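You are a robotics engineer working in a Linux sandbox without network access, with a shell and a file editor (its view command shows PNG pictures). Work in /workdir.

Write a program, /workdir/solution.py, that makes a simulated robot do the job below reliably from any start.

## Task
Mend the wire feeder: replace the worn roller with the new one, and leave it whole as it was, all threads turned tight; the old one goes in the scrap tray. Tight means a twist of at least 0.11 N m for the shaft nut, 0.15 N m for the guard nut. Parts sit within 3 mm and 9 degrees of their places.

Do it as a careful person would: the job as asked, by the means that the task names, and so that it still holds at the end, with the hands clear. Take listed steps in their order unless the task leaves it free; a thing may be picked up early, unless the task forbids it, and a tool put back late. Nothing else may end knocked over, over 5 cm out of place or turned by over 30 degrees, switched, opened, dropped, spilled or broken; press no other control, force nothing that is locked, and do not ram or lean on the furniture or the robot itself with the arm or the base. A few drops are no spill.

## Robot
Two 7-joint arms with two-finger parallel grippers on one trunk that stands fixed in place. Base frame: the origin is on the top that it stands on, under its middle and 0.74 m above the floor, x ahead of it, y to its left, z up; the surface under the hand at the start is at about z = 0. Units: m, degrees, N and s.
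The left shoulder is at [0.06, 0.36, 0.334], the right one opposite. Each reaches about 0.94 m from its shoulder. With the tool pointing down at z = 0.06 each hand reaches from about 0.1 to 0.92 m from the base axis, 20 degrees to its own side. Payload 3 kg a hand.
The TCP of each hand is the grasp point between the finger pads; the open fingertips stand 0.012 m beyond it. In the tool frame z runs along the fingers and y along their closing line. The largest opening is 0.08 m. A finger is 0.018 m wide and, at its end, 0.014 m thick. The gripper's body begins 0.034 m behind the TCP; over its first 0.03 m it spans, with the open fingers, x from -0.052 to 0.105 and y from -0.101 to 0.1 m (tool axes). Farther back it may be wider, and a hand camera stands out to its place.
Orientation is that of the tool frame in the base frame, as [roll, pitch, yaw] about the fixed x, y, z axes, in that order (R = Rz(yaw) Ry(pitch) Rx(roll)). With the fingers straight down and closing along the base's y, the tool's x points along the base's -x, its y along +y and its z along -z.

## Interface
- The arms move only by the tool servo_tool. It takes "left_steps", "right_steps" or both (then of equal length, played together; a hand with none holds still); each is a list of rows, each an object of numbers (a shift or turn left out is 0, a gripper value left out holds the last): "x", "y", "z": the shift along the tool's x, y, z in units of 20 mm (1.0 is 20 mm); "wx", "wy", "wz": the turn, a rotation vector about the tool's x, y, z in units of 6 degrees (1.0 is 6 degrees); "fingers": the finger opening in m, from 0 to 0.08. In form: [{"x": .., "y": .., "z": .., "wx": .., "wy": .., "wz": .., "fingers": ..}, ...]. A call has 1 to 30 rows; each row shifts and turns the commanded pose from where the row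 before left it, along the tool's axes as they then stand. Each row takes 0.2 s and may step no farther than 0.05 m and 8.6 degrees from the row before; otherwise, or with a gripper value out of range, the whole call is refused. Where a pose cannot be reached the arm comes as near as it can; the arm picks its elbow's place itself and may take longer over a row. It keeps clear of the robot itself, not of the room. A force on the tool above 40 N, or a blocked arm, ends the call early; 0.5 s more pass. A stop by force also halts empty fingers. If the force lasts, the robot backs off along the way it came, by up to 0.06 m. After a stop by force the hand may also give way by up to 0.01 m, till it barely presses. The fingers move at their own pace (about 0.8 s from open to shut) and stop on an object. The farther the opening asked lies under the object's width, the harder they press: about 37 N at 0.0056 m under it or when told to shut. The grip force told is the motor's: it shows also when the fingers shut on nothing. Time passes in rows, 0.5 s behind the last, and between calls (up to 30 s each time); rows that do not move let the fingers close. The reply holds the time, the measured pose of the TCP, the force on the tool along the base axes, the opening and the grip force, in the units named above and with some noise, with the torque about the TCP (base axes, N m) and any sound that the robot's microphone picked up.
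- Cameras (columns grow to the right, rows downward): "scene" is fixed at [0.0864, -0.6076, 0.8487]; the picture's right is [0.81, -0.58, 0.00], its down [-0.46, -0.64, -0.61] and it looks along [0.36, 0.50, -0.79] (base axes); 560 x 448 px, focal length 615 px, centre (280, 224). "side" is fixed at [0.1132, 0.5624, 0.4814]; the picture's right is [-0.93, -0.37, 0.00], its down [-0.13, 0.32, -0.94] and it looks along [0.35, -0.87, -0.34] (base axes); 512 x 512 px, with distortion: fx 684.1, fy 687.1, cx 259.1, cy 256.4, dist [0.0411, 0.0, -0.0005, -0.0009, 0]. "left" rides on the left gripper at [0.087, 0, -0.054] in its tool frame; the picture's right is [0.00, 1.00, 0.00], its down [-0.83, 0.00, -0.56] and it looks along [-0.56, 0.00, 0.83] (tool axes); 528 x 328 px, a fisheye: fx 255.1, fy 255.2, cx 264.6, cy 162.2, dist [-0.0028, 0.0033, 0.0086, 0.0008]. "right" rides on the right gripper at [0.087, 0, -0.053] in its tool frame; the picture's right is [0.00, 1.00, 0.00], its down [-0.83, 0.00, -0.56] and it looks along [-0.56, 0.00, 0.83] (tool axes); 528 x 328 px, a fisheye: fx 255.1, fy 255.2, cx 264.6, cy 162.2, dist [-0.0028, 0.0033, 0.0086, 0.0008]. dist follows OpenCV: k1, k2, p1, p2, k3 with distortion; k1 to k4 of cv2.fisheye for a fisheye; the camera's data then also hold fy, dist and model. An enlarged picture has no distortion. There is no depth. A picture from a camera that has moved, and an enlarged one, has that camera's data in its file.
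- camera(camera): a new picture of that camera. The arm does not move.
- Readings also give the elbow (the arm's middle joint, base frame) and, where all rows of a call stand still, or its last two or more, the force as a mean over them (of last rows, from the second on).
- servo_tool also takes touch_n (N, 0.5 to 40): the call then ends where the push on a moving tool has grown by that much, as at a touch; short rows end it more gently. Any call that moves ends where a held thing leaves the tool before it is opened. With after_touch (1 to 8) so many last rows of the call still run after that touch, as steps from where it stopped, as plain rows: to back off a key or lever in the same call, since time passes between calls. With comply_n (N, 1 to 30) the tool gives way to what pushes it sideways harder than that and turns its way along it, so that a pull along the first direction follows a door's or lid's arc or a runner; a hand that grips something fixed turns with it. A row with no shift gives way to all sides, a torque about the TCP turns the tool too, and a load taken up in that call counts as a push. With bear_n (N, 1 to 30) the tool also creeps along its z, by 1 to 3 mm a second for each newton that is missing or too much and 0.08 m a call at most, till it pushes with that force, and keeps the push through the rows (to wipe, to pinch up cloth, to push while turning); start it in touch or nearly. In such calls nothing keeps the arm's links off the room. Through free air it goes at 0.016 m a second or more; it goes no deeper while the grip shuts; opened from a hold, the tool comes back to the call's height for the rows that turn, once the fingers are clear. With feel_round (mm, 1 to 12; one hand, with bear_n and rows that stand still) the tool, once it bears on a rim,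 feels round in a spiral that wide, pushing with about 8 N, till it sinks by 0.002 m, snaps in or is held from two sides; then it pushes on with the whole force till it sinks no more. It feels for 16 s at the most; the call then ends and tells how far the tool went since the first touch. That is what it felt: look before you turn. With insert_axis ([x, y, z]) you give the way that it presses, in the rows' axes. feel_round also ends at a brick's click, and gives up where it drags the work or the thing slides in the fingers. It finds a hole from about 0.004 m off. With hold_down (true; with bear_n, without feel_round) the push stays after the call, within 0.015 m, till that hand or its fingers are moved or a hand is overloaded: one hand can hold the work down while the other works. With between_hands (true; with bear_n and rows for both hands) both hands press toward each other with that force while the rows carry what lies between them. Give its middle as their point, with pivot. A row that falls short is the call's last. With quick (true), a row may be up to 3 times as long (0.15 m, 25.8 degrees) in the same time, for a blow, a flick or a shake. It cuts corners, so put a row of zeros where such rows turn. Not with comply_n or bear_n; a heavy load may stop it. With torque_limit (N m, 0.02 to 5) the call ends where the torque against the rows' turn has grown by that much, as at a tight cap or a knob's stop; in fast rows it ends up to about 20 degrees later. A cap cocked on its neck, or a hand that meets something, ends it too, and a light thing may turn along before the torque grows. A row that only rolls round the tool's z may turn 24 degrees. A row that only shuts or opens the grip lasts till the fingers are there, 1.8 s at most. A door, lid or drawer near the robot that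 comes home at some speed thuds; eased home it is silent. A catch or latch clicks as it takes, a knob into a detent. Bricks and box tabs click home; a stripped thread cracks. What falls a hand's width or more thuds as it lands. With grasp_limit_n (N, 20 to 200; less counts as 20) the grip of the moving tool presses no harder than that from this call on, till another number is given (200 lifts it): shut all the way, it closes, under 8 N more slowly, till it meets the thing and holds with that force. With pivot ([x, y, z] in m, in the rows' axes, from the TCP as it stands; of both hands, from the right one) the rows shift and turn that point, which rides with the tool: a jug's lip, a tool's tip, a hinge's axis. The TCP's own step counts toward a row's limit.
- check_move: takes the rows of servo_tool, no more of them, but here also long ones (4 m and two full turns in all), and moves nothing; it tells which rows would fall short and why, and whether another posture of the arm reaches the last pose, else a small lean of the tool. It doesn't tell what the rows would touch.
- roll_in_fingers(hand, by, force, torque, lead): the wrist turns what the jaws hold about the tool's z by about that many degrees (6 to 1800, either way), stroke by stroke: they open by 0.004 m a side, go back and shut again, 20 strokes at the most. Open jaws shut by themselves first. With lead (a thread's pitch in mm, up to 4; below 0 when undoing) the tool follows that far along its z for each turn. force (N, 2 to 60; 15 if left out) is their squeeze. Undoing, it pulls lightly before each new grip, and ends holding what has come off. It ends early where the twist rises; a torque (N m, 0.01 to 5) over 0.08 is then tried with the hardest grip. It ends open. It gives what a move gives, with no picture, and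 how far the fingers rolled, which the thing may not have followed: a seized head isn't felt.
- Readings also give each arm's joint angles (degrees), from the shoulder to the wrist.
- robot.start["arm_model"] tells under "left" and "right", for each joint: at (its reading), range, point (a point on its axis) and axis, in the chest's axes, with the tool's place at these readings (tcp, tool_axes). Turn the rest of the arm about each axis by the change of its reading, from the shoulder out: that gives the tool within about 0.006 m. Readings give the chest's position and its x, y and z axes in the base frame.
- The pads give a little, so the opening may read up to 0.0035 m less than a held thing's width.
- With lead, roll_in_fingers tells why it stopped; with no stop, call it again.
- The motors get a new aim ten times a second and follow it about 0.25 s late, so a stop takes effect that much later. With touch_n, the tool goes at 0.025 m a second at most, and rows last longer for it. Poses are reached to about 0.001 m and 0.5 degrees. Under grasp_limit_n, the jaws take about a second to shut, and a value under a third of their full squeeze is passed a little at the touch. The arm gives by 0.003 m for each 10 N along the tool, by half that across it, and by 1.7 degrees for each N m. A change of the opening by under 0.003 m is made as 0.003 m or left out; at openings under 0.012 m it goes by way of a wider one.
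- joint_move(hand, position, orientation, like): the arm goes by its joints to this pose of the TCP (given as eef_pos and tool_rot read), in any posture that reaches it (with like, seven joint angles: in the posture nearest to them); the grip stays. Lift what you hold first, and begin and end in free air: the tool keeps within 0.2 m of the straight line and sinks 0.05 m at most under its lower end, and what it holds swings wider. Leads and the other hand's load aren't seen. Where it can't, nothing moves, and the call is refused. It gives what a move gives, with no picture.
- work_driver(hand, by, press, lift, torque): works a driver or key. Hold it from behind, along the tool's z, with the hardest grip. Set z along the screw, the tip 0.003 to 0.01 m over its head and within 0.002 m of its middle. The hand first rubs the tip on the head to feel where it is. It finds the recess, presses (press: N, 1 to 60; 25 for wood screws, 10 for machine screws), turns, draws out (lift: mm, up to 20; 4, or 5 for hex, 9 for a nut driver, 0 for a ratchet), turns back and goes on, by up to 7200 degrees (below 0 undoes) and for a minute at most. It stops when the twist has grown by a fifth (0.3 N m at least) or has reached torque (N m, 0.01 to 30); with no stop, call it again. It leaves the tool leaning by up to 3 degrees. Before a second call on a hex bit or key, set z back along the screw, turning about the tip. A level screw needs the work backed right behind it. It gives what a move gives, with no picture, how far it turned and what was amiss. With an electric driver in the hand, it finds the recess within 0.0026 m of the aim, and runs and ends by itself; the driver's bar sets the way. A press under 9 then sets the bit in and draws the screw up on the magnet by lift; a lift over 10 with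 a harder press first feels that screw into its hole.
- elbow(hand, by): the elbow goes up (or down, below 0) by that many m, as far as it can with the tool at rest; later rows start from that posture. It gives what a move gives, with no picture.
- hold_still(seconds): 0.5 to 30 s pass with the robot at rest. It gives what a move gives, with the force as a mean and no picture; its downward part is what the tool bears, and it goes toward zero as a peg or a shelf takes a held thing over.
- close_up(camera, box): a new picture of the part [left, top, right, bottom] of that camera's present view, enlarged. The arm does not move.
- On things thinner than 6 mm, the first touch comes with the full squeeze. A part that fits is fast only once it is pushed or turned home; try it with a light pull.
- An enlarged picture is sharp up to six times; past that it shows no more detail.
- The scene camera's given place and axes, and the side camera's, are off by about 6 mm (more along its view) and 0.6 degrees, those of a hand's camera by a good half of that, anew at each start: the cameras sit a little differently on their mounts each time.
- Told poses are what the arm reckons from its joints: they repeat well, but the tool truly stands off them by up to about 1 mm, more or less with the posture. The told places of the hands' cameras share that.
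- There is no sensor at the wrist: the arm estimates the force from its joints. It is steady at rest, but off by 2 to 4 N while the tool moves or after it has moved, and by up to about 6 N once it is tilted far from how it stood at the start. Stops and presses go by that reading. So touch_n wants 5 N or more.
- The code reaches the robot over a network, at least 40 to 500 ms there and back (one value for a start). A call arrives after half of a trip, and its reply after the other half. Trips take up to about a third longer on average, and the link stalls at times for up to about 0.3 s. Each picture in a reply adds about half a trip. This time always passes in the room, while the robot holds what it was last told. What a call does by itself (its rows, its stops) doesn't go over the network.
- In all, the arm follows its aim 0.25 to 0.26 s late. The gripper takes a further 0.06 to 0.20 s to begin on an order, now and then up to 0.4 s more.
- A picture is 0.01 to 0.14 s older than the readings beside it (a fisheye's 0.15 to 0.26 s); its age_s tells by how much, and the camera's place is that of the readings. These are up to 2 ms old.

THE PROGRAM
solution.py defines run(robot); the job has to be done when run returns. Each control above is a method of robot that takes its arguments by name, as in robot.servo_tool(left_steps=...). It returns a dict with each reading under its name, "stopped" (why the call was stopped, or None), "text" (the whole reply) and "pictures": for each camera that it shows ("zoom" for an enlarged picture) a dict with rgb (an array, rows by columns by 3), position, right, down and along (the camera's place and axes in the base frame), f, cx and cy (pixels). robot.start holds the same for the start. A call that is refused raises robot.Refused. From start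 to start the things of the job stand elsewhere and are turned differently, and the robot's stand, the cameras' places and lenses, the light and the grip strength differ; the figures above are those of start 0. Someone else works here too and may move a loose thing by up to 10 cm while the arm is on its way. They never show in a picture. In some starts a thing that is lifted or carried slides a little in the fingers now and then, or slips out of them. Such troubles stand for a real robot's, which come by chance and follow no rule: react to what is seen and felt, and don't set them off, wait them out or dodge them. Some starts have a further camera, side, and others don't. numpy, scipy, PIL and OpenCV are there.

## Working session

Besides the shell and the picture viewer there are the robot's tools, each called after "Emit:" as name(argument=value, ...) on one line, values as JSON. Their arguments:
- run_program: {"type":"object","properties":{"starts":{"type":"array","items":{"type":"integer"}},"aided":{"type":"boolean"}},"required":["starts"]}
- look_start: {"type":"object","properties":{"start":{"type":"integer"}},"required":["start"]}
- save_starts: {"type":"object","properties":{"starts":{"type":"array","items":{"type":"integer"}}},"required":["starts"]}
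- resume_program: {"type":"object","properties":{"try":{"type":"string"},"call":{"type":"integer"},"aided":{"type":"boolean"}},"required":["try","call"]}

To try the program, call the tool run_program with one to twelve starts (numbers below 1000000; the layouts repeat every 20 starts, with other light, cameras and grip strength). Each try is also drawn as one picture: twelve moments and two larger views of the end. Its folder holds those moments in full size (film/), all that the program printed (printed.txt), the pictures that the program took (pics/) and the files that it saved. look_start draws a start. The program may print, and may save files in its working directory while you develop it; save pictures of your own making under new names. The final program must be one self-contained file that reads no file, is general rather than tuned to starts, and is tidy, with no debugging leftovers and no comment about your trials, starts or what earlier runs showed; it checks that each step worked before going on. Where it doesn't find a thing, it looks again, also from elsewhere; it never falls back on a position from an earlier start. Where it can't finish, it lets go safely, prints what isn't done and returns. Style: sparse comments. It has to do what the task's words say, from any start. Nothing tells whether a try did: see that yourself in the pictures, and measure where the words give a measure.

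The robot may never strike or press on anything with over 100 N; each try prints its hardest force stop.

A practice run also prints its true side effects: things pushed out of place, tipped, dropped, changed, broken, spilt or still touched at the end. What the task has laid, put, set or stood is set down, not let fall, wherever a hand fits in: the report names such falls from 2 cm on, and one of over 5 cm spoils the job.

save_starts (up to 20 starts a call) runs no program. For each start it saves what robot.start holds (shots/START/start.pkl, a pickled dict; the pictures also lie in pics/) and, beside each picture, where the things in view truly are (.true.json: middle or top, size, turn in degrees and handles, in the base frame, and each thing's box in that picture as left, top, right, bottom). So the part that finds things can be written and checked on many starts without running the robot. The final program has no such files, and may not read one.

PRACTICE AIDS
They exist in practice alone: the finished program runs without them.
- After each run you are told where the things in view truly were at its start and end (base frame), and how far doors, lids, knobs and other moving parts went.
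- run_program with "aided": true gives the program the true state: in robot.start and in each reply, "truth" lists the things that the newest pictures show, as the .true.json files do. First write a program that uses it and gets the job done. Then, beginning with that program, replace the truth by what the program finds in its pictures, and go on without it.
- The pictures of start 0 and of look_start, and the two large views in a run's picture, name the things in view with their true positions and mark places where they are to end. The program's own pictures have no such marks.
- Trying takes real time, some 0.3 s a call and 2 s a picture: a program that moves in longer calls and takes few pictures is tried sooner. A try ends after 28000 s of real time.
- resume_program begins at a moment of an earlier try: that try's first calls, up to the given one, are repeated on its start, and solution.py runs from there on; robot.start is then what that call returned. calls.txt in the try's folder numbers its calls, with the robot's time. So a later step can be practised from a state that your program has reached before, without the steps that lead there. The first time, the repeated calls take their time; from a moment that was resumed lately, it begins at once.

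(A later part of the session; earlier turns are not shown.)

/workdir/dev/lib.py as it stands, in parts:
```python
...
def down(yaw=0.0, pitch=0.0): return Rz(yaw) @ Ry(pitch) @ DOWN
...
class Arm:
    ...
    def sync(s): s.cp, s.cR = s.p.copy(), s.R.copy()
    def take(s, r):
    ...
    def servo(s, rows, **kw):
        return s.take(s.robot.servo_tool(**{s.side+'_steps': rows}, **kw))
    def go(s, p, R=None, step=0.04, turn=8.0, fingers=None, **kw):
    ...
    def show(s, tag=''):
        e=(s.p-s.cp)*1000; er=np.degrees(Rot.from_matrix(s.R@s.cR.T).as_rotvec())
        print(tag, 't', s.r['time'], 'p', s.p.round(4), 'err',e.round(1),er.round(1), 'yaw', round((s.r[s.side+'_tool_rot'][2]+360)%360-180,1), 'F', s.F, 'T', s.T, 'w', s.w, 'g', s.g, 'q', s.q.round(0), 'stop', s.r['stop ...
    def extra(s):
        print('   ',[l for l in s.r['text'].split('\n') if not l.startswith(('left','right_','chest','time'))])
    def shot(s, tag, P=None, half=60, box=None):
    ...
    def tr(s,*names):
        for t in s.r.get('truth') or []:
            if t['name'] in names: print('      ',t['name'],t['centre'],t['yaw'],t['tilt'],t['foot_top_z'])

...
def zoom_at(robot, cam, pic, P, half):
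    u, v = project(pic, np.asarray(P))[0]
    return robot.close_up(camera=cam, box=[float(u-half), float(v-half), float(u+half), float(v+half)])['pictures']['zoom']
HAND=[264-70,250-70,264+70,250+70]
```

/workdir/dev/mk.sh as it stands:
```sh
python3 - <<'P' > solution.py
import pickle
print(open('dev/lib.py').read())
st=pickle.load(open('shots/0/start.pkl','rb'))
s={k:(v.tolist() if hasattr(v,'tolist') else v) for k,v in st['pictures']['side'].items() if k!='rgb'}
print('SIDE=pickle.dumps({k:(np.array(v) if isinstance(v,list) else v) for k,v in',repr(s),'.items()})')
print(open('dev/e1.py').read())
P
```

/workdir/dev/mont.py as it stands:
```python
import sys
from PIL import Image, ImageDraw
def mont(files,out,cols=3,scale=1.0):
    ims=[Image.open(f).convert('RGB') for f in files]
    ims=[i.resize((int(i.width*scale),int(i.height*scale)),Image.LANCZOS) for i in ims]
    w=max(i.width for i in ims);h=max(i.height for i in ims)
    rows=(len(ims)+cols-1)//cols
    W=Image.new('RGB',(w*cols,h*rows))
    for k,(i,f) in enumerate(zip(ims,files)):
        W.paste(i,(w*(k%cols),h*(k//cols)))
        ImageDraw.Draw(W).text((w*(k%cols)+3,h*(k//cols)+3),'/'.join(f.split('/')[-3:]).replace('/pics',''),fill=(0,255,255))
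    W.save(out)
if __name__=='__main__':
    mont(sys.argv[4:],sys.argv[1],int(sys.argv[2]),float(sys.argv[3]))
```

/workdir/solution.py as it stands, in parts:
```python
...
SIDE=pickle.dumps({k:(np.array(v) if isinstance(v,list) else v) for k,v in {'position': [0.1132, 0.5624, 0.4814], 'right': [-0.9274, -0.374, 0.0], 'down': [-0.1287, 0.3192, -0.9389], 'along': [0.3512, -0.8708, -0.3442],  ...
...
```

View /workdir/m1.png

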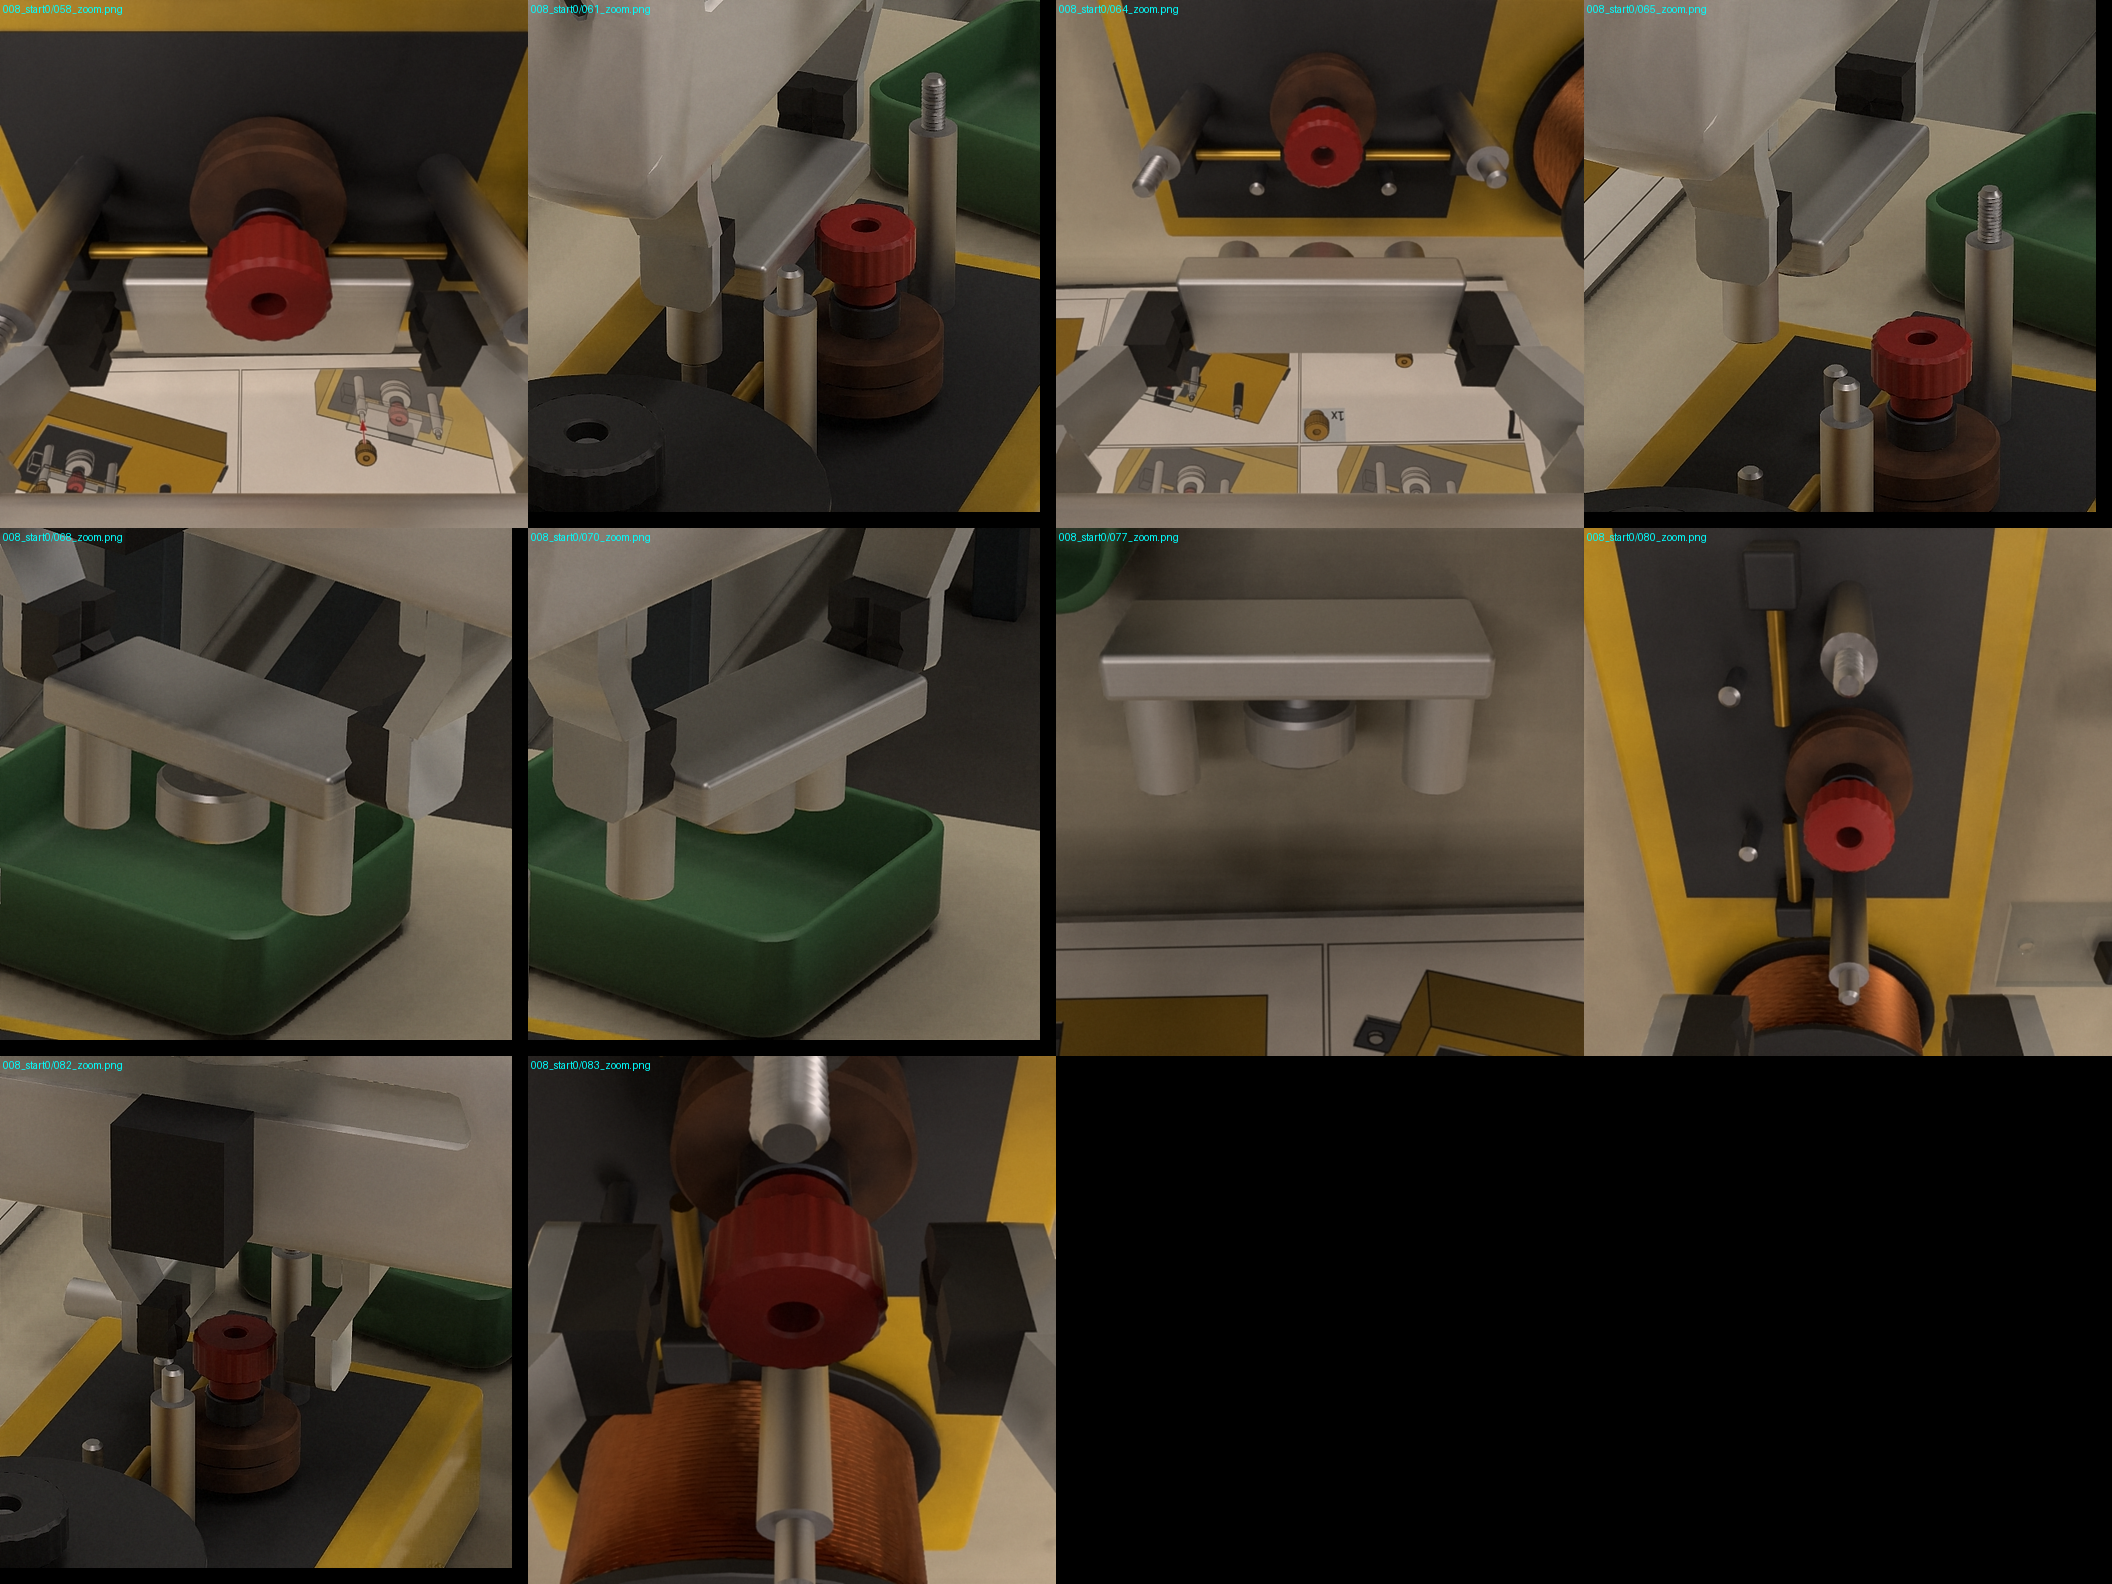

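```bash
cd /workdir; cat > dev/e1.py <<'E'
def run(robot):
    R = Arm(robot,'right'); L = Arm(robot,'left')
    S=np.array([0.368,-0.13,0])
    side=pickle.loads(SIDE)
    def sd(P,h=43): zoom_at(robot,'side',side,P,h)
    def up(z,**k): R.go([R.cp[0],R.cp[1],z],**k)
    R.cp=S+[0,0,0.093]; R.cR=down(90)
    for k in range(4):
        r=R.take(robot.roll_in_fingers(hand='right',by=-1800,force=20,lead=-1.0)); R.show('roll'); R.extra(); R.tr('shaft nut'); R.sync()
        if R.g>5: break
    R.go(R.p+[0,0,0.02],step=0.005,touch_n=10); R.show(); R.tr('shaft nut','shaft collar')
    R.go(S+[0,0,0.15],down(90)); R.shot('sn2',box=HAND); R.shot('sn3',S+[0,0,0.07],70); sd(S+[0,0,0.08])
    R.go([0.25,-0.08,0.15],down(0)); up(0.03); R.go([0.25,-0.08,0.010],step=0.001,touch_n=5); R.show('touch'); R.tr('shaft nut')
    R.servo([{'fingers':0.045}]); up(0.05); R.shot('sn_table',[0.25,-0.08,0.01],44); up(0.15)
    R.go(S+[0,0,0.15],down(90),fingers=0.028); up(0.10)
    R.go(S+[0,0,0.078],step=0.003,touch_n=6); R.show(); sd(S+[0,0,0.09],60); R.shot('c1',box=HAND)
    R.servo([{'fingers':0.0}],grasp_limit_n=30); R.show('grip'); R.tr('shaft collar')
    R.go(S+[0,0,0.11],step=0.005,touch_n=10); R.show(); R.tr('shaft collar','worn roller');  R.shot('c2',box=HAND)
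    up(0.15); R.shot('c3',S+[0,0,0.07],60); sd(S+[0,0,0.08])
    R.go([0.29,-0.19,0.15],down(0)); up(0.03); R.go([0.29,-0.19,0.010],step=0.001,touch_n=5); R.show('touch'); R.tr('shaft collar')
    R.servo([{'fingers':0.035}]); up(0.05); R.shot('c_table',[0.29,-0.19,0.01],44); up(0.15)
    R.go(S+[0,0,0.15],down(90),fingers=0.048); up(0.09)
    R.go(S+[0,0,0.066],step=0.001,touch_n=6); R.show('low'); sd(S+[0,0,0.09],60); R.shot('w1',box=HAND)
E
bash dev/mk.sh
```

```text
(no output)
```

Emit:
resume_program(try="008_start0", call=81, aided=true)

```text
start 0: the program ran to its end; ended at 500 s after 38 calls; force stops 2, the hardest at 40 N; side effects: none; picture: runs/009_start0/film.png
truly, at the start (base frame, m): new roller middle [0.288, -0.252, 0.008], turned 86.0 degrees; shaft collar middle [0.368, -0.13, 0.069], turned -90.0 degrees; pressure yoke middle [0.395, -0.13, 0.06], turned -90.0 degrees; roller guard middle [0.368, -0.13, 0.106], turned -90.0 degrees; shaft nut middle [0.368, -0.13, 0.082], turned -90.0 degrees; guard nut middle [0.368, -0.178, 0.109], turned -90.0 degrees; worn roller middle [0.368, -0.13, 0.057], turned -90.0 degrees; scrap top [0.377, -0.346, 0.004], turned -15.0 degrees; spool nut middle [0.38, 0.0, 0.098], turned -90.0 degrees; wire spool middle [0.38, 0.0, 0.068], turned -90.0 degrees; feeder leaflet middle [0.623, -0.209, 0.133], turned -88.0 degrees; scrap tray middle [0.377, -0.346, 0.015], turned -15.0 degrees
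truly, at the end (base frame, m): new roller middle [0.288, -0.252, 0.008], turned 86.0 degrees; shaft collar middle [0.291, -0.19, 0.004], turned -180.0 degrees; pressure yoke middle [0.461, -0.285, 0.015], turned -90.0 degrees; roller guard middle [0.23, 0.0, 0.011], turned 180.0 degrees; shaft nut middle [0.473, -0.117, 0.009], turned -61.0 degrees; guard nut middle [0.251, -0.14, 0.01], turned 149.0 degrees; worn roller middle [0.368, -0.13, 0.057], turned -90.0 degrees; scrap top [0.377, -0.346, 0.004], turned -15.0 degrees; spool nut middle [0.38, 0.0, 0.098], turned -90.0 degrees; wire spool middle [0.38, 0.001, 0.068], turned -89.0 degrees; scrap tray middle [0.377, -0.346, 0.015], turned -15.0 degrees; feeder leaflet middle [0.643, -0.208, 0.133], turned -92.0 degrees; spoon leaf middle [0.395, 0.332, 0.034], turned -90.0 degrees; spoon leaf middle [0.325, 0.332, 0.034], turned -90.0 degrees; centre disc middle [0.475, 0.27, 0.014], turned 90.0 degrees; petal holder middle [0.475, 0.355, 0.019], turned -90.0 degrees
est at 40 N', 'fingers rolled: -900.0', 'strokes: 6']
       shaft nut [0.368, -0.13, 0.088] -179.0 0 [0.079, 0.097]
roll t 442.1 p [ 0.3677 -0.1288  0.1071] err [-0.4  1.1  5.7] [-0.3 -0.   0.2] yaw -87.6 F [ 1.9 -0.1 -0.4] T [-0.1   0.39  0.03] w 0.0229 g 17.7 q [ -55.   31.   81.  154.  -60.   37. -193.] stop it has come off its thread and is still held
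    ['stops so far: 1, the hardest at 40 N', 'fingers rolled: -180.0', 'strokes: 2', 'stopped: it has come off its thread and is still held']
       shaft nut [0.368, -0.13, 0.094] 2.0 1 [0.084, 0.103]
 t 443.7 p [ 0.3678 -0.1291  0.1268] err [ 0.1 -0.3 -0.3] [-0.  -0.  -0.1] yaw -87.7 F [ 2.2  0.7 -0.6] T [-0.2   0.3  -0.04] w 0.0226 g 29.1 q [ -61.   32.   89.  154.  -57.   40. -195.] stop None
       shaft collar [0.368, -0.13, 0.069] -90.0 0 [0.065, 0.073]
       shaft nut [0.368, -0.13, 0.113] 2.0 1 [0.104, 0.123]
touch t 457.7 p [ 0.4736 -0.116   0.0207] err [0. 0. 0.] [0. 0. 0.] yaw -152.1 F [ 3.3 -0.3  1.4] T [0.04 0.39 0.07] w 0.0226 g 29.4 q [ -46.   74.   70.  132.  -91.   64. -126.] stop stopped in row 29 (right hand): the force on the tool changed by as much as was asked; the commanded pose now lies on the row's line, as far along as the tool got
       shaft nut [0.473, -0.117, 0.009] -61.0 0 [0.0, 0.018]
 t 468.7 p [ 0.3681 -0.1294  0.0774] err [ 0.1  0.6 -0.6] [-0.1 -0.1  0.3] yaw 90.3 F [ 1.5 -1.   2.6] T [-0.02  0.31  0.11] w 0.0287 g 0.0 q [-54.  53.  77. 151. -80.  52.  -1.] stop None
grip t 470.7 p [ 0.3682 -0.1294  0.0774] err [ 0.2  0.6 -0.6] [ 0.  -0.1  0.3] yaw 90.3 F [ 1.2 -0.8  4.4] T [0.   0.33 0.23] w 0.0154 g 24.4 q [-54.  53.  77. 151. -80.  52.  -1.] stop None
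       shaft collar [0.368, -0.13, 0.069] -90.0 0 [0.065, 0.073]
 t 472.9 p [ 0.3675 -0.1295  0.1092] err [-0.5  0.5 -0.8] [-0.1 -0.1  0.4] yaw 90.4 F [ 1.4  1.2 -0.7] T [-0.28  0.22  0.02] w 0.0151 g 24.9 q [-59.  53.  84. 152. -75.  55.  -4.] stop None
       shaft collar [0.367, -0.13, 0.1] -90.0 0 [0.096, 0.104]
       worn roller [0.368, -0.13, 0.057] -90.0 0 [0.049, 0.065]
touch t 485.1 p [ 0.2907 -0.1894  0.0709] err [ 0.7  0.6 60.9] [-0.4 -0.2  0.2] yaw 0.2 F [1.6 0.4 0.8] T [-0.19  0.11  0.13] w 0.0151 g 23.9 q [-65.   4.  92. 174. -31.   8.  58.] stop None
       shaft collar [0.291, -0.19, 0.062] -180.0 0 [0.058, 0.066]
low t 499.3 p [ 0.3682 -0.1292  0.1259] err [ 0.2  0.8 59.9] [-0.3 -0.   0. ] yaw 90.0 F [1.7 0.6 1.6] T [-0.12  0.22  0.09] w 0.0481 g 0.1 q [-61.  39.  88. 154. -63.  45. -10.] stop None
```

```bash
cd /workdir; D=$(ls -d runs/* | tail -1); python3 dev/mont.py m1.png 4 1.0 $(ls $D/pics/*zoom.png | tail -n +2); tail -3 $D/calls.txt; cut -c1-250 $D/printed.txt | head -12
```

```text
117 499.3 s servo_tool
118 499.5 s close_up
119 499.9 s close_up
roll t 352.0 p [ 0.3685 -0.1296  0.0965] err [0.5 0.4 3.5] [   0.5   -0.6 -179.7] yaw -89.7 F [1.8 0.6 0.3] T [-0.24  0.2   0.01] w 0.0374 g 0.0 q [ -53.   34.   78.  153.  -64.   38. -189.] stop None
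    ['stops so far: 1, the hardest at 40 N', 'fingers rolled: -900.0', 'strokes: 6']
       shaft nut [0.368, -0.13, 0.086] 17.0 0 [0.077, 0.095]
roll t 424.9 p [ 0.3681 -0.1299  0.1014] err [-0.4 -0.3  4.9] [ 0.  -0.1  1.9] yaw -87.8 F [ 1.6  0.9 -0.5] T [-0.18  0.24  0.06] w 0.0368 g 0.2 q [ -54.   31.   79.  154.  -61.   36. -193.] stop None
    ['stops so far: 1, the hardest at 40 N', 'fingers rolled: -900.0', 'strokes: 6']
       shaft nut [0.368, -0.13, 0.088] -179.0 0 [0.079, 0.097]
roll t 442.1 p [ 0.3677 -0.1288  0.1071] err [-0.4  1.1  5.7] [-0.3 -0.   0.2] yaw -87.6 F [ 1.9 -0.1 -0.4] T [-0.1   0.39  0.03] w 0.0229 g 17.7 q [ -55.   31.   81.  154.  -60.   37. -193.] stop it has come off its thread and is still held
    ['stops so far: 1, the hardest at 40 N', 'fingers rolled: -180.0', 'strokes: 2', 'stopped: it has come off its thread and is still held']
       shaft nut [0.368, -0.13, 0.094] 2.0 1 [0.084, 0.103]
 t 443.7 p [ 0.3678 -0.1291  0.1268] err [ 0.1 -0.3 -0.3] [-0.  -0.  -0.1] yaw -87.7 F [ 2.2  0.7 -0.6] T [-0.2   0.3  -0.04] w 0.0226 g 29.1 q [ -61.   32.   89.  154.  -57.   40. -195.] stop None
       shaft collar [0.368, -0.13, 0.069] -90.0 0 [0.065, 0.073]
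       shaft nut [0.368, -0.13, 0.113] 2.0 1 [0.104, 0.123]
```

View /workdir/m1.png

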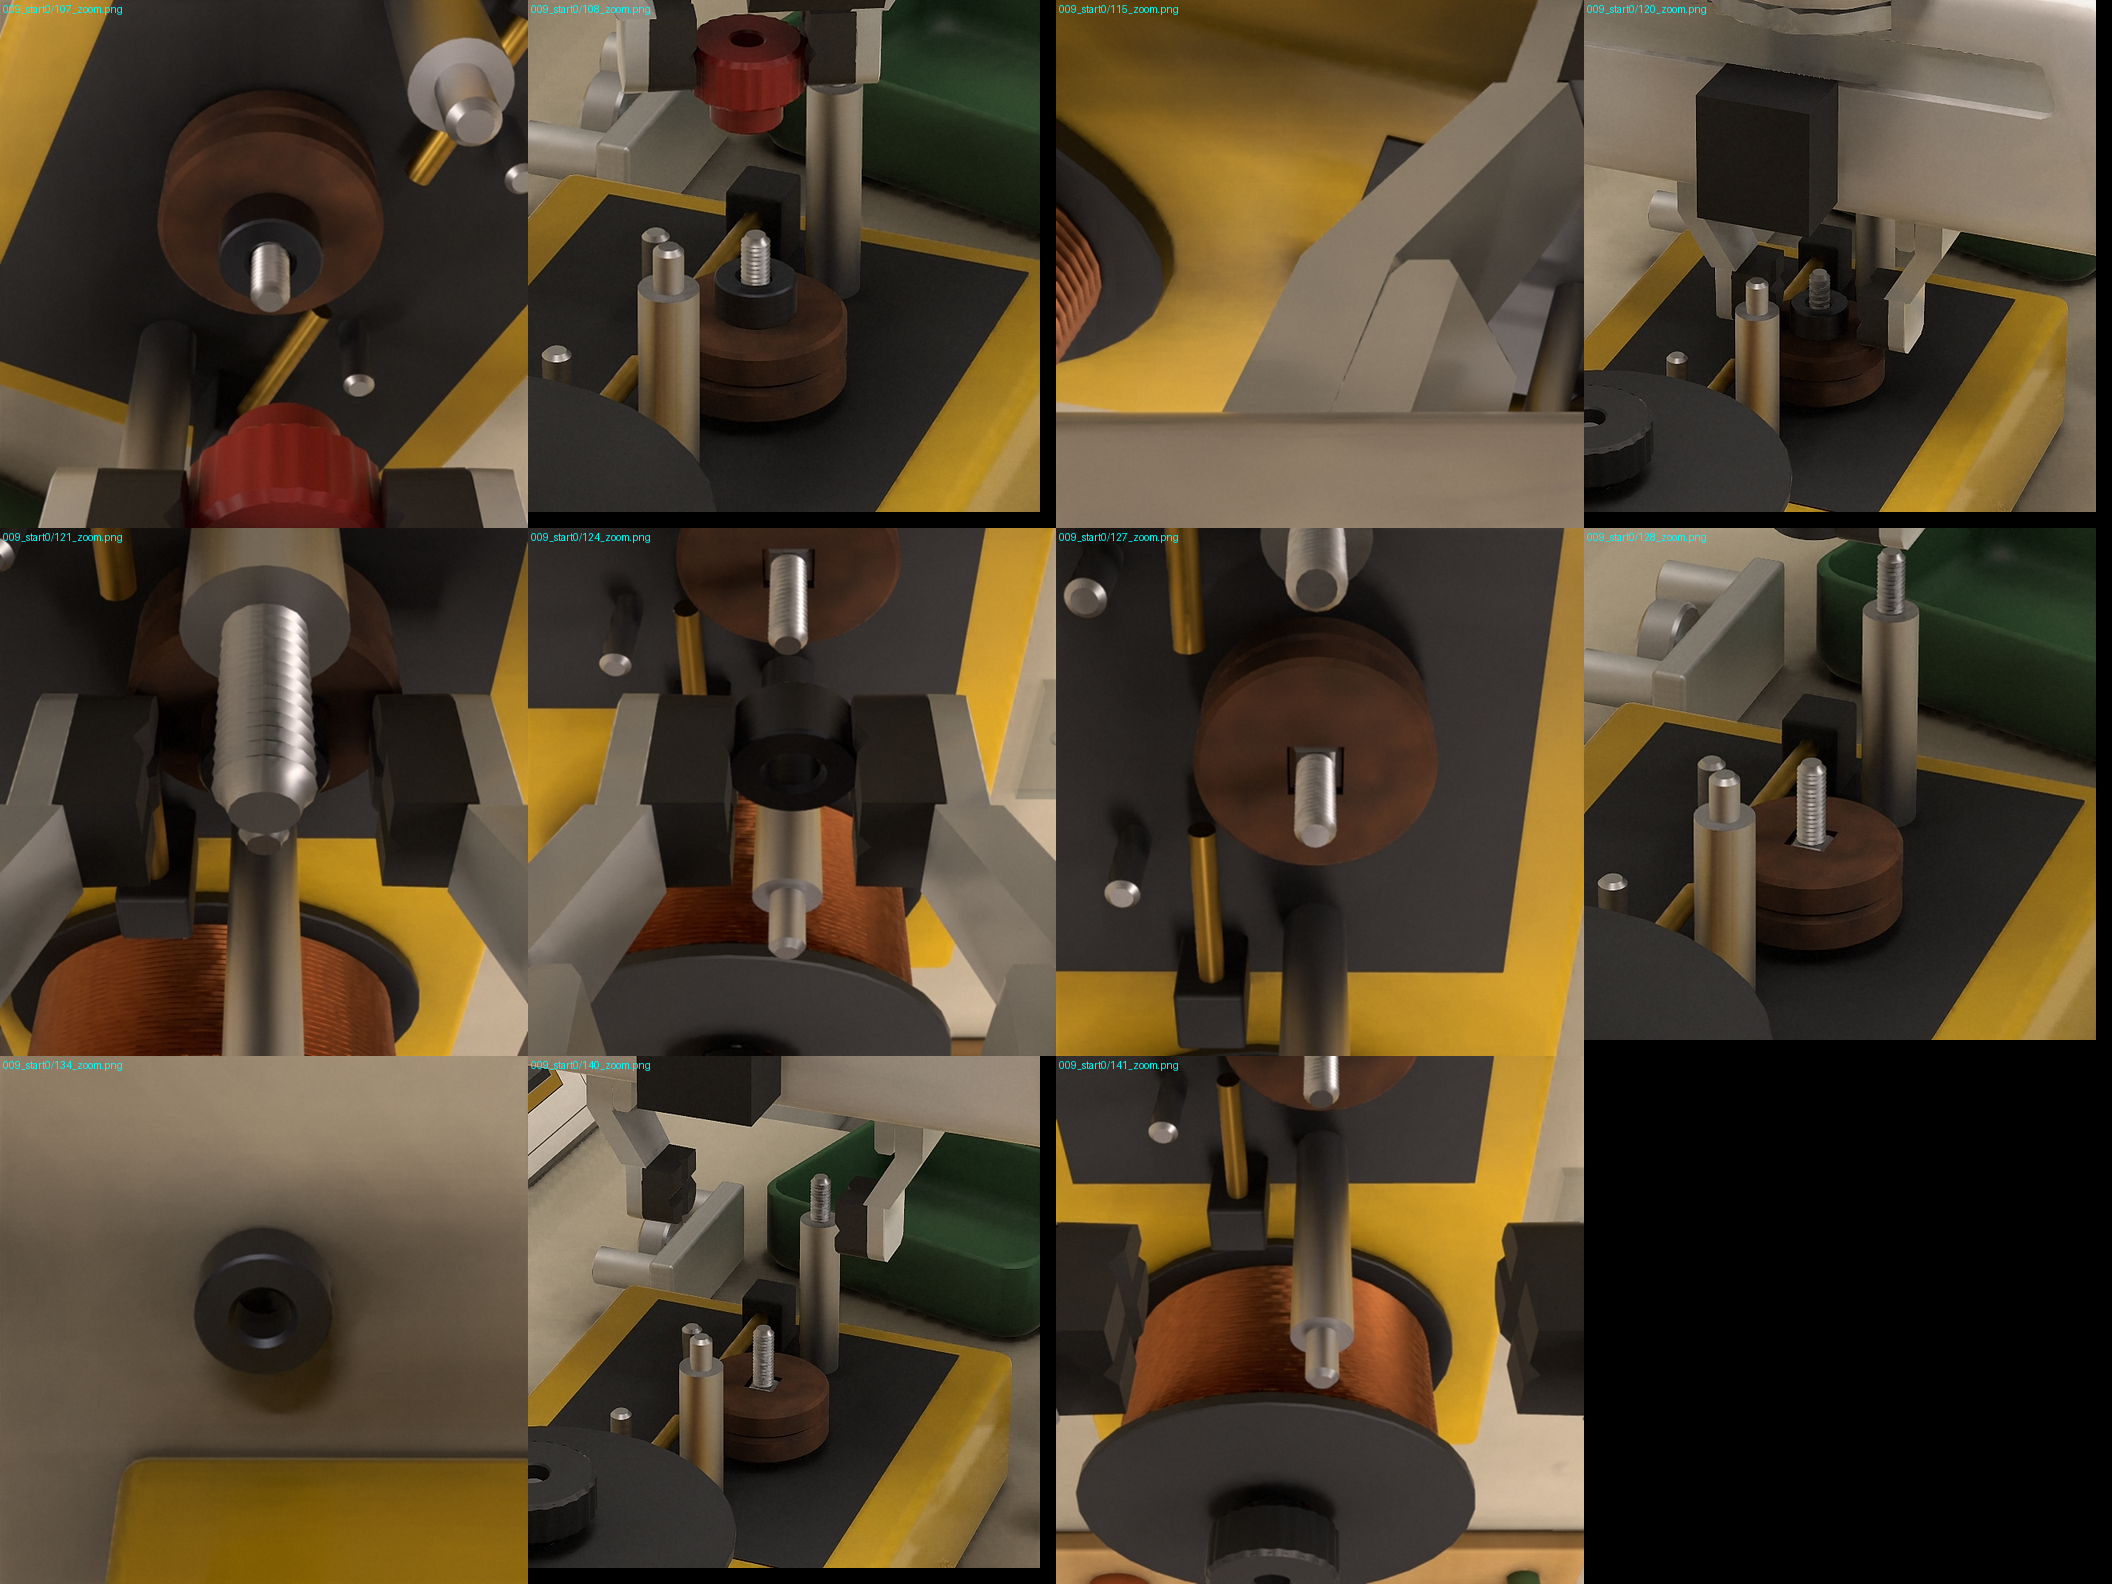

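```bash
cd /workdir; cat > dev/kin.py <<'E'
import numpy as np, pickle
from scipy.spatial.transform import Rotation as Rot
from scipy.optimize import least_squares
DOWN = np.diag([-1.0, 1.0, -1.0])
def Rz(a): return Rot.from_euler('z', a, degrees=True).as_matrix()
def Ry(a): return Rot.from_euler('y', a, degrees=True).as_matrix()
def down(yaw=0.0, pitch=0.0): return Rz(yaw) @ Ry(pitch) @ DOWN
class Kin:
    def __init__(s, start, side):
        m=start['arm_model'][side]
        s.at=np.radians(m['at']); s.lim=np.radians(m['range'])
        c=np.array(start['chest position']); A=np.array(start['chest axes']).T
        s.pt=c+np.array(m['point'])@A.T; s.ax=np.array(m['axis'])@A.T
        s.ax/=np.linalg.norm(s.ax,axis=1)[:,None]
        s.tcp=c+A@m['tcp']; s.R0=A@np.array(m['tool_axes']).T
    def fk(s,q):
        Rs=Rot.from_rotvec(s.ax*(q-s.at)[:,None]).as_matrix()
        R=np.eye(3); t=np.zeros(3); P=np.zeros((7,3)); A=np.zeros((7,3))
        for i in range(7):
            P[i]=R@s.pt[i]+t; A[i]=R@s.ax[i]
            R=R@Rs[i]; t=P[i]-R@s.pt[i]
        p=R@s.tcp+t
        return p,R@s.R0,np.vstack([np.cross(A,p-P).T,A.T]),P
    def ik(s,p,R,q0):
        q=q0.copy(); lo,hi=s.lim.T
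        w=np.array([0.05,0.05,0.3,0,0.3,0,0])
        for it in range(120):
            pp,RR,J,_=s.fk(q)
            e=np.r_[p-pp,Rot.from_matrix(R@RR.T).as_rotvec()]
            m=np.radians([25,20,25,20,25,25,30])
            over=np.maximum(0,q-(hi-m))-np.maximum(0,(lo+m)-q)
            k=w+30*(over!=0)
            g=w*q+30*over
            W=np.array([1e5]*3+[1e4]*3)
            dq=np.linalg.solve(J.T*W@J+np.diag(k+0.3),J.T@(W*e)-g)
            dq*=min(1,0.25/max(abs(dq).max(),1e-9))
            q=np.clip(q+dq,lo,hi)
            if abs(dq).max()<1e-3: break
        return q,np.linalg.norm(e[:3]),np.degrees(np.linalg.norm(e[3:])),np.degrees(np.minimum(q-lo,hi-q).min())
if __name__=='__main__':
    st=pickle.load(open('shots/0/start.pkl','rb'))
    np.set_printoptions(linewidth=200,suppress=True)
    K={s:Kin(st,s) for s in ('left','right')}
    print(K['right'].fk(np.radians([-46.4,-56.3,91.4,157.2,76.8,58.2,-109.4]))[0], '0.368 -0.1783 0.1182')
    for side,pts in [('right',[(0.368,-0.13,0.07,90),(0.318,-0.23,0.07,90),(0.345,-0.23,0.08,0),(0.395,-0.13,0.08,0),(0.202,-0.248,0.014,90),(0.266,-0.383,0.014,0),(0.247,-0.44,0.02,0),(0.22,-0.05,0.014,0),(0.22,0.05,0.014,90)]),
                     ('left',[(0.368,-0.13,0.07,-90),(0.368,-0.13,0.07,90),(0.318,-0.23,0.07,-90),(0.368,-0.278,0.12,-90),(0.395,-0.23,0.08,0),(0.395,-0.23,0.08,-180),(0.202,-0.248,0.014,-90),(0.266,-0.383,0.014,-90),(0.247,-0.44,0.02,-90),(0.43,-0.354,0.02,-90),(0.482,-0.386,0.02,-90),(0.22,-0.05,0.014,0),(0.22,0.05,0.014,-90)])]:
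        k=K[side]; sg=1 if side=='right' else -1
        for x,y,z,yaw in pts:
            az=np.degrees(np.arctan2(y-k.pt[0][1],x-k.pt[0][0]))
            for sw in (0,60,-60):
                q0=np.radians([sg*az-sw*0.8,10 if sw==0 else -20,sw,140,sw*0.5,40,sg*(az-yaw)])
                q,e,er,m=k.ik(np.array([x,y,z]),down(yaw),q0)
                print(side,(x,y,z,yaw),'r=%.3f'%np.hypot(y-k.pt[0][1],x-k.pt[0][0]),np.degrees(q).round(0),'e %.4f %.1f m %.0f'%(e,er,m),k.fk(q)[3][3].round(2))
E
python3 dev/kin.py; grep -n -i -B1 -A3 "short" runs/009_start0/calls.txt | head
```

```text
[ 0.36790127 -0.17818303  0.11823501] 0.368 -0.1783 0.1182
right (0.368, -0.13, 0.07, 90) r=0.384 [ 29.   9.   7. 158.  -5.  13. -50.] e 0.0001 0.0 m 16 [ 0.17 -0.29  0.63]
right (0.368, -0.13, 0.07, 90) r=0.384 [ 29.   9.   7. 158.  -5.  13. -50.] e 0.0001 0.0 m 16 [ 0.17 -0.29  0.63]
right (0.368, -0.13, 0.07, 90) r=0.384 [ 29.   9.   7. 158.  -5.  13. -50.] e 0.0001 0.0 m 16 [ 0.17 -0.29  0.63]
right (0.318, -0.23, 0.07, 90) r=0.289 [ 23.  -0.   4. 174.   0.   6. -63.] e 0.0069 0.6 m 0 [ 0.13 -0.32  0.65]
right (0.318, -0.23, 0.07, 90) r=0.289 [ -49.  -40.  100.  167.   84.   39. -117.] e 0.0002 0.0 m 7 [-0.02 -0.15  0.57]
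right (0.318, -0.23, 0.07, 90) r=0.289 [ 102.  -40. -100.  167.  -84.   40.   -9.] e 0.0002 0.0 m 7 [ 0.18 -0.55  0.57]
right (0.345, -0.23, 0.08, 0) r=0.313 [ 21.  -1.   4. 171.   0.  10.  24.] e 0.0003 0.0 m 3 [ 0.13 -0.33  0.65]
right (0.345, -0.23, 0.08, 0) r=0.313 [-53. -42.  98. 163.  80.  42. -28.] e 0.0001 0.0 m 11 [-0.01 -0.14  0.56]
right (0.345, -0.23, 0.08, 0) r=0.313 [ 21.  -1.   4. 171.   0.  10.  24.] e 0.0003 0.0 m 3 [ 0.13 -0.33  0.65]
right (0.395, -0.13, 0.08, 0) r=0.406 [ 30.   9.   4. 155.  -2.  16.  36.] e 0.0000 0.0 m 19 [ 0.17 -0.29  0.63]
right (0.395, -0.13, 0.08, 0) r=0.406 [ 29.   9.   4. 155.  -3.  16.  36.] e 0.0000 0.0 m 19 [ 0.17 -0.29  0.63]
right (0.395, -0.13, 0.08, 0) r=0.406 [ 30.   9.   4. 155.  -2.  16.  36.] e 0.0000 0.0 m 19 [ 0.17 -0.29  0.63]
right (0.202, -0.248, 0.014, 90) r=0.181 [ 75.  22. -45. 174. -38. -25. -23.] e 0.1092 10.7 m 0 [ 0.16 -0.21  0.61]
right (0.202, -0.248, 0.014, 90) r=0.181 [ -69.  -23.  140.  171.  122.   17. -140.] e 0.0002 0.0 m 3 [ 0.05 -0.17  0.6 ]
right (0.202, -0.248, 0.014, 90) r=0.181 [ 140.  -25. -136.  172. -120.   20.   33.] e 0.0003 0.0 m 2 [ 0.24 -0.44  0.6 ]
right (0.266, -0.383, 0.014, 0) r=0.207 [-40.  23.  44. 174.  45. -23. -41.] e 0.0545 5.2 m 0 [ 0.24 -0.43  0.6 ]
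right (0.266, -0.383, 0.014, 0) r=0.207 [-116.  -24.  139.  169.  114.   17.  -89.] e 0.0002 0.0 m 5 [ 0.19 -0.22  0.6 ]
right (0.266, -0.383, 0.014, 0) r=0.207 [ 103.  -24. -139.  169. -114.   17.   77.] e 0.0003 0.0 m 5 [ 0.15 -0.53  0.6 ]
right (0.247, -0.44, 0.02, 0) r=0.203 [-61.  23.  50. 174.  50. -22. -62.] e 0.0595 5.7 m 0 [ 0.2  -0.48  0.61]
right (0.247, -0.44, 0.02, 0) r=0.203 [-133.  -21.  139.  170.  113.   15. -106.] e 0.0002 0.0 m 4 [ 0.22 -0.27  0.61]
right (0.247, -0.44, 0.02, 0) r=0.203 [  86.  -21. -139.  170. -113.   15.   59.] e 0.0002 0.0 m 4 [ 0.1  -0.53  0.61]
right (0.22, -0.05, 0.014, 0) r=0.349 [ 52.  20.   2. 159. -35.   1.  89.] e 0.0001 0.0 m 15 [ 0.17 -0.21  0.6 ]
right (0.22, -0.05, 0.014, 0) r=0.349 [ 52.  20.   2. 159. -35.   1.  89.] e 0.0001 0.0 m 15 [ 0.17 -0.21  0.6 ]
right (0.22, -0.05, 0.014, 0) r=0.349 [ 78.  20.  -5. 158.  45.   2.  28.] e 0.0001 0.0 m 16 [ 0.1  -0.18  0.6 ]
right (0.22, 0.05, 0.014, 90) r=0.440 [ 65.  25.   2. 146.  -6.  10. -17.] e 0.0000 0.0 m 28 [ 0.14 -0.17  0.59]
right (0.22, 0.05, 0.014, 90) r=0.440 [ 65.  25.   2. 146.  -6.  10. -17.] e 0.0000 0.0 m 28 [ 0.14 -0.17  0.59]
right (0.22, 0.05, 0.014, 90) r=0.440 [ 65.  25.   2. 146.  -5.  10. -17.] e 0.0000 0.0 m 28 [ 0.14 -0.17  0.59]
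left (0.368, -0.13, 0.07, -90) r=0.579 [ 53.  30.   5. 120.  -4.  30. -29.] e 0.0000 0.0 m 54 [0.19 0.17 0.57]
left (0.368, -0.13, 0.07, -90) r=0.579 [ 53.  30.   5. 120.  -5.  30. -29.] e 0.0000 0.0 m 54 [0.19 0.17 0.57]
left (0.368, -0.13, 0.07, -90) r=0.579 [ 53.  30.   4. 120.  -4.  30. -29.] e 0.0000 0.0 m 54 [0.19 0.17 0.57]
left (0.368, -0.13, 0.07, 90) r=0.579 [126.  78. -77. 114.  84.  73. 104.] e 0.0060 1.0 m 15 [-0.06  0.06  0.38]
left (0.368, -0.13, 0.07, 90) r=0.579 [-51. -93.  95. 114.  95.  86. 102.] e 0.0132 2.4 m 6 [-0.08  0.06  0.31]
left (0.368, -0.13, 0.07, 90) r=0.579 [127.  83. -80. 114.  88.  78. 103.] e 0.0010 0.2 m 16 [-0.07  0.06  0.36]
left (0.318, -0.23, 0.07, -90) r=0.644 [ 62.  38.   5. 105.  -5.  37. -21.] e 0.0000 0.0 m 61 [0.18 0.13 0.53]
left (0.318, -0.23, 0.07, -90) r=0.644 [ 62.  38.   5. 105.  -5.  37. -21.] e 0.0000 0.0 m 61 [0.18 0.13 0.53]
left (0.318, -0.23, 0.07, -90) r=0.644 [ 62.  38.   5. 105.  -5.  37. -21.] e 0.0000 0.0 m 61 [0.18 0.13 0.53]
left (0.368, -0.278, 0.12, -90) r=0.709 [ 61.  43.   4.  88.  -4.  50. -24.] e 0.0000 0.0 m 56 [0.19 0.12 0.51]
left (0.368, -0.278, 0.12, -90) r=0.709 [ 61.  43.   5.  88.  -4.  50. -24.] e 0.0000 0.0 m 56 [0.19 0.12 0.51]
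left (0.368, -0.278, 0.12, -90) r=0.709 [ 61.  43.   4.  88.  -4.  50. -24.] e 0.0000 0.0 m 56 [0.19 0.12 0.51]
left (0.395, -0.23, 0.08, 0) r=0.679 [57. 42.  4. 96. -4. 42. 63.] e 0.0000 0.0 m 56 [0.2  0.13 0.52]
left (0.395, -0.23, 0.08, 0) r=0.679 [57. 42.  4. 96. -4. 42. 63.] e 0.0000 0.0 m 56 [0.2  0.13 0.52]
left (0.395, -0.23, 0.08, 0) r=0.679 [57. 42.  4. 96. -4. 42. 63.] e 0.0000 0.0 m 56 [0.2  0.13 0.52]
left (0.395, -0.23, 0.08, -180) r=0.679 [  57.   42.    4.   96.   -4.   42. -117.] e 0.0000 0.0 m 57 [0.2  0.13 0.52]
left (0.395, -0.23, 0.08, -180) r=0.679 [  57.   42.    4.   96.   -4.   42. -117.] e 0.0000 0.0 m 57 [0.2  0.13 0.52]
left (0.395, -0.23, 0.08, -180) r=0.679 [  57.   42.    4.   96.   -4.   42. -117.] e 0.0000 0.0 m 57 [0.2  0.13 0.52]
left (0.202, -0.248, 0.014, -90) r=0.625 [ 73.  42.   4. 108.  -6.  30.  -9.] e 0.0000 0.0 m 57 [0.14 0.1  0.51]
left (0.202, -0.248, 0.014, -90) r=0.625 [ 72.  42.   4. 108.  -6.  30.  -9.] e 0.0000 0.0 m 57 [0.14 0.1  0.51]
left (0.202, -0.248, 0.014, -90) r=0.625 [ 73.  42.   4. 108.  -6.  30.  -9.] e 0.0000 0.0 m 57 [0.14 0.1  0.51]
left (0.266, -0.383, 0.014, -90) r=0.771 [ 73.  68.   3.  58.  -3.  54. -14.] e 0.0000 0.0 m 31 [0.15 0.05 0.38]
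left (0.266, -0.383, 0.014, -90) r=0.771 [ 73.  68.   3.  58.  -3.  54. -14.] e 0.0000 0.0 m 31 [0.15 0.05 0.38]
left (0.266, -0.383, 0.014, -90) r=0.771 [ 73.  68.   3.  58.  -3.  54. -14.] e 0.0000 0.0 m 31 [0.15 0.05 0.38]
left (0.247, -0.44, 0.02, -90) r=0.822 [ 77.  86.   1.  23.  -1.  70. -13.] e 0.0217 1.2 m 13 [0.13 0.05 0.28]
left (0.247, -0.44, 0.02, -90) r=0.822 [ 77.  87.   1.  21.  -1.  71. -13.] e 0.0216 0.8 m 12 [0.13 0.05 0.27]
left (0.247, -0.44, 0.02, -90) r=0.822 [ 77.  88.   0.  19.  -0.  72. -13.] e 0.0212 0.7 m 11 [0.13 0.05 0.26]
left (0.43, -0.354, 0.02, -90) r=0.804 [ 63.  88.   0.  19.  -0.  72. -27.] e 0.0054 0.2 m 11 [0.21 0.08 0.26]
left (0.43, -0.354, 0.02, -90) r=0.804 [ 63.  88.   0.  19.  -0.  72. -27.] e 0.0054 0.2 m 11 [0.21 0.08 0.26]
left (0.43, -0.354, 0.02, -90) r=0.804 [ 63.  88.   0.  19.  -0.  72. -27.] e 0.0054 0.2 m 11 [0.21 0.08 0.26]
left (0.482, -0.386, 0.02, -90) r=0.857 [ 61.  89.   0.  17.  -0.  73. -30.] e 0.0524 1.7 m 10 [0.22 0.08 0.26]
left (0.482, -0.386, 0.02, -90) r=0.857 [ 60.  86.   1.  22.  -1.  70. -29.] e 0.0528 2.1 m 13 [0.22 0.08 0.27]
left (0.482, -0.386, 0.02, -90) r=0.857 [ 61.  87.   0.  20.   0.  71. -30.] e 0.0528 2.0 m 12 [0.22 0.08 0.27]
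left (0.22, -0.05, 0.014, 0) r=0.440 [ 65.  25.   2. 146.  -6.  10.  73.] e 0.0000 0.0 m 28 [0.14 0.17 0.59]
left (0.22, -0.05, 0.014, 0) r=0.440 [ 65.  25.   2. 146.  -6.  10.  73.] e 0.0000 0.0 m 28 [0.14 0.17 0.59]
left (0.22, -0.05, 0.014, 0) r=0.440 [ 65.  25.   2. 146.  -6.  10.  73.] e 0.0000 0.0 m 28 [0.14 0.17 0.59]
left (0.22, 0.05, 0.014, -90) r=0.349 [ 44.  21.   8. 157. -50.   3.  11.] e 0.0001 0.0 m 17 [0.19 0.22 0.6 ]
left (0.22, 0.05, 0.014, -90) r=0.349 [ 44.  21.   8. 157. -50.   3.  11.] e 0.0001 0.0 m 17 [0.19 0.22 0.6 ]
left (0.22, 0.05, 0.014, -90) r=0.349 [ 78.  20.  -5. 158.  45.   2. -61.] e 0.0001 0.0 m 16 [0.1  0.18 0.6 ]
```

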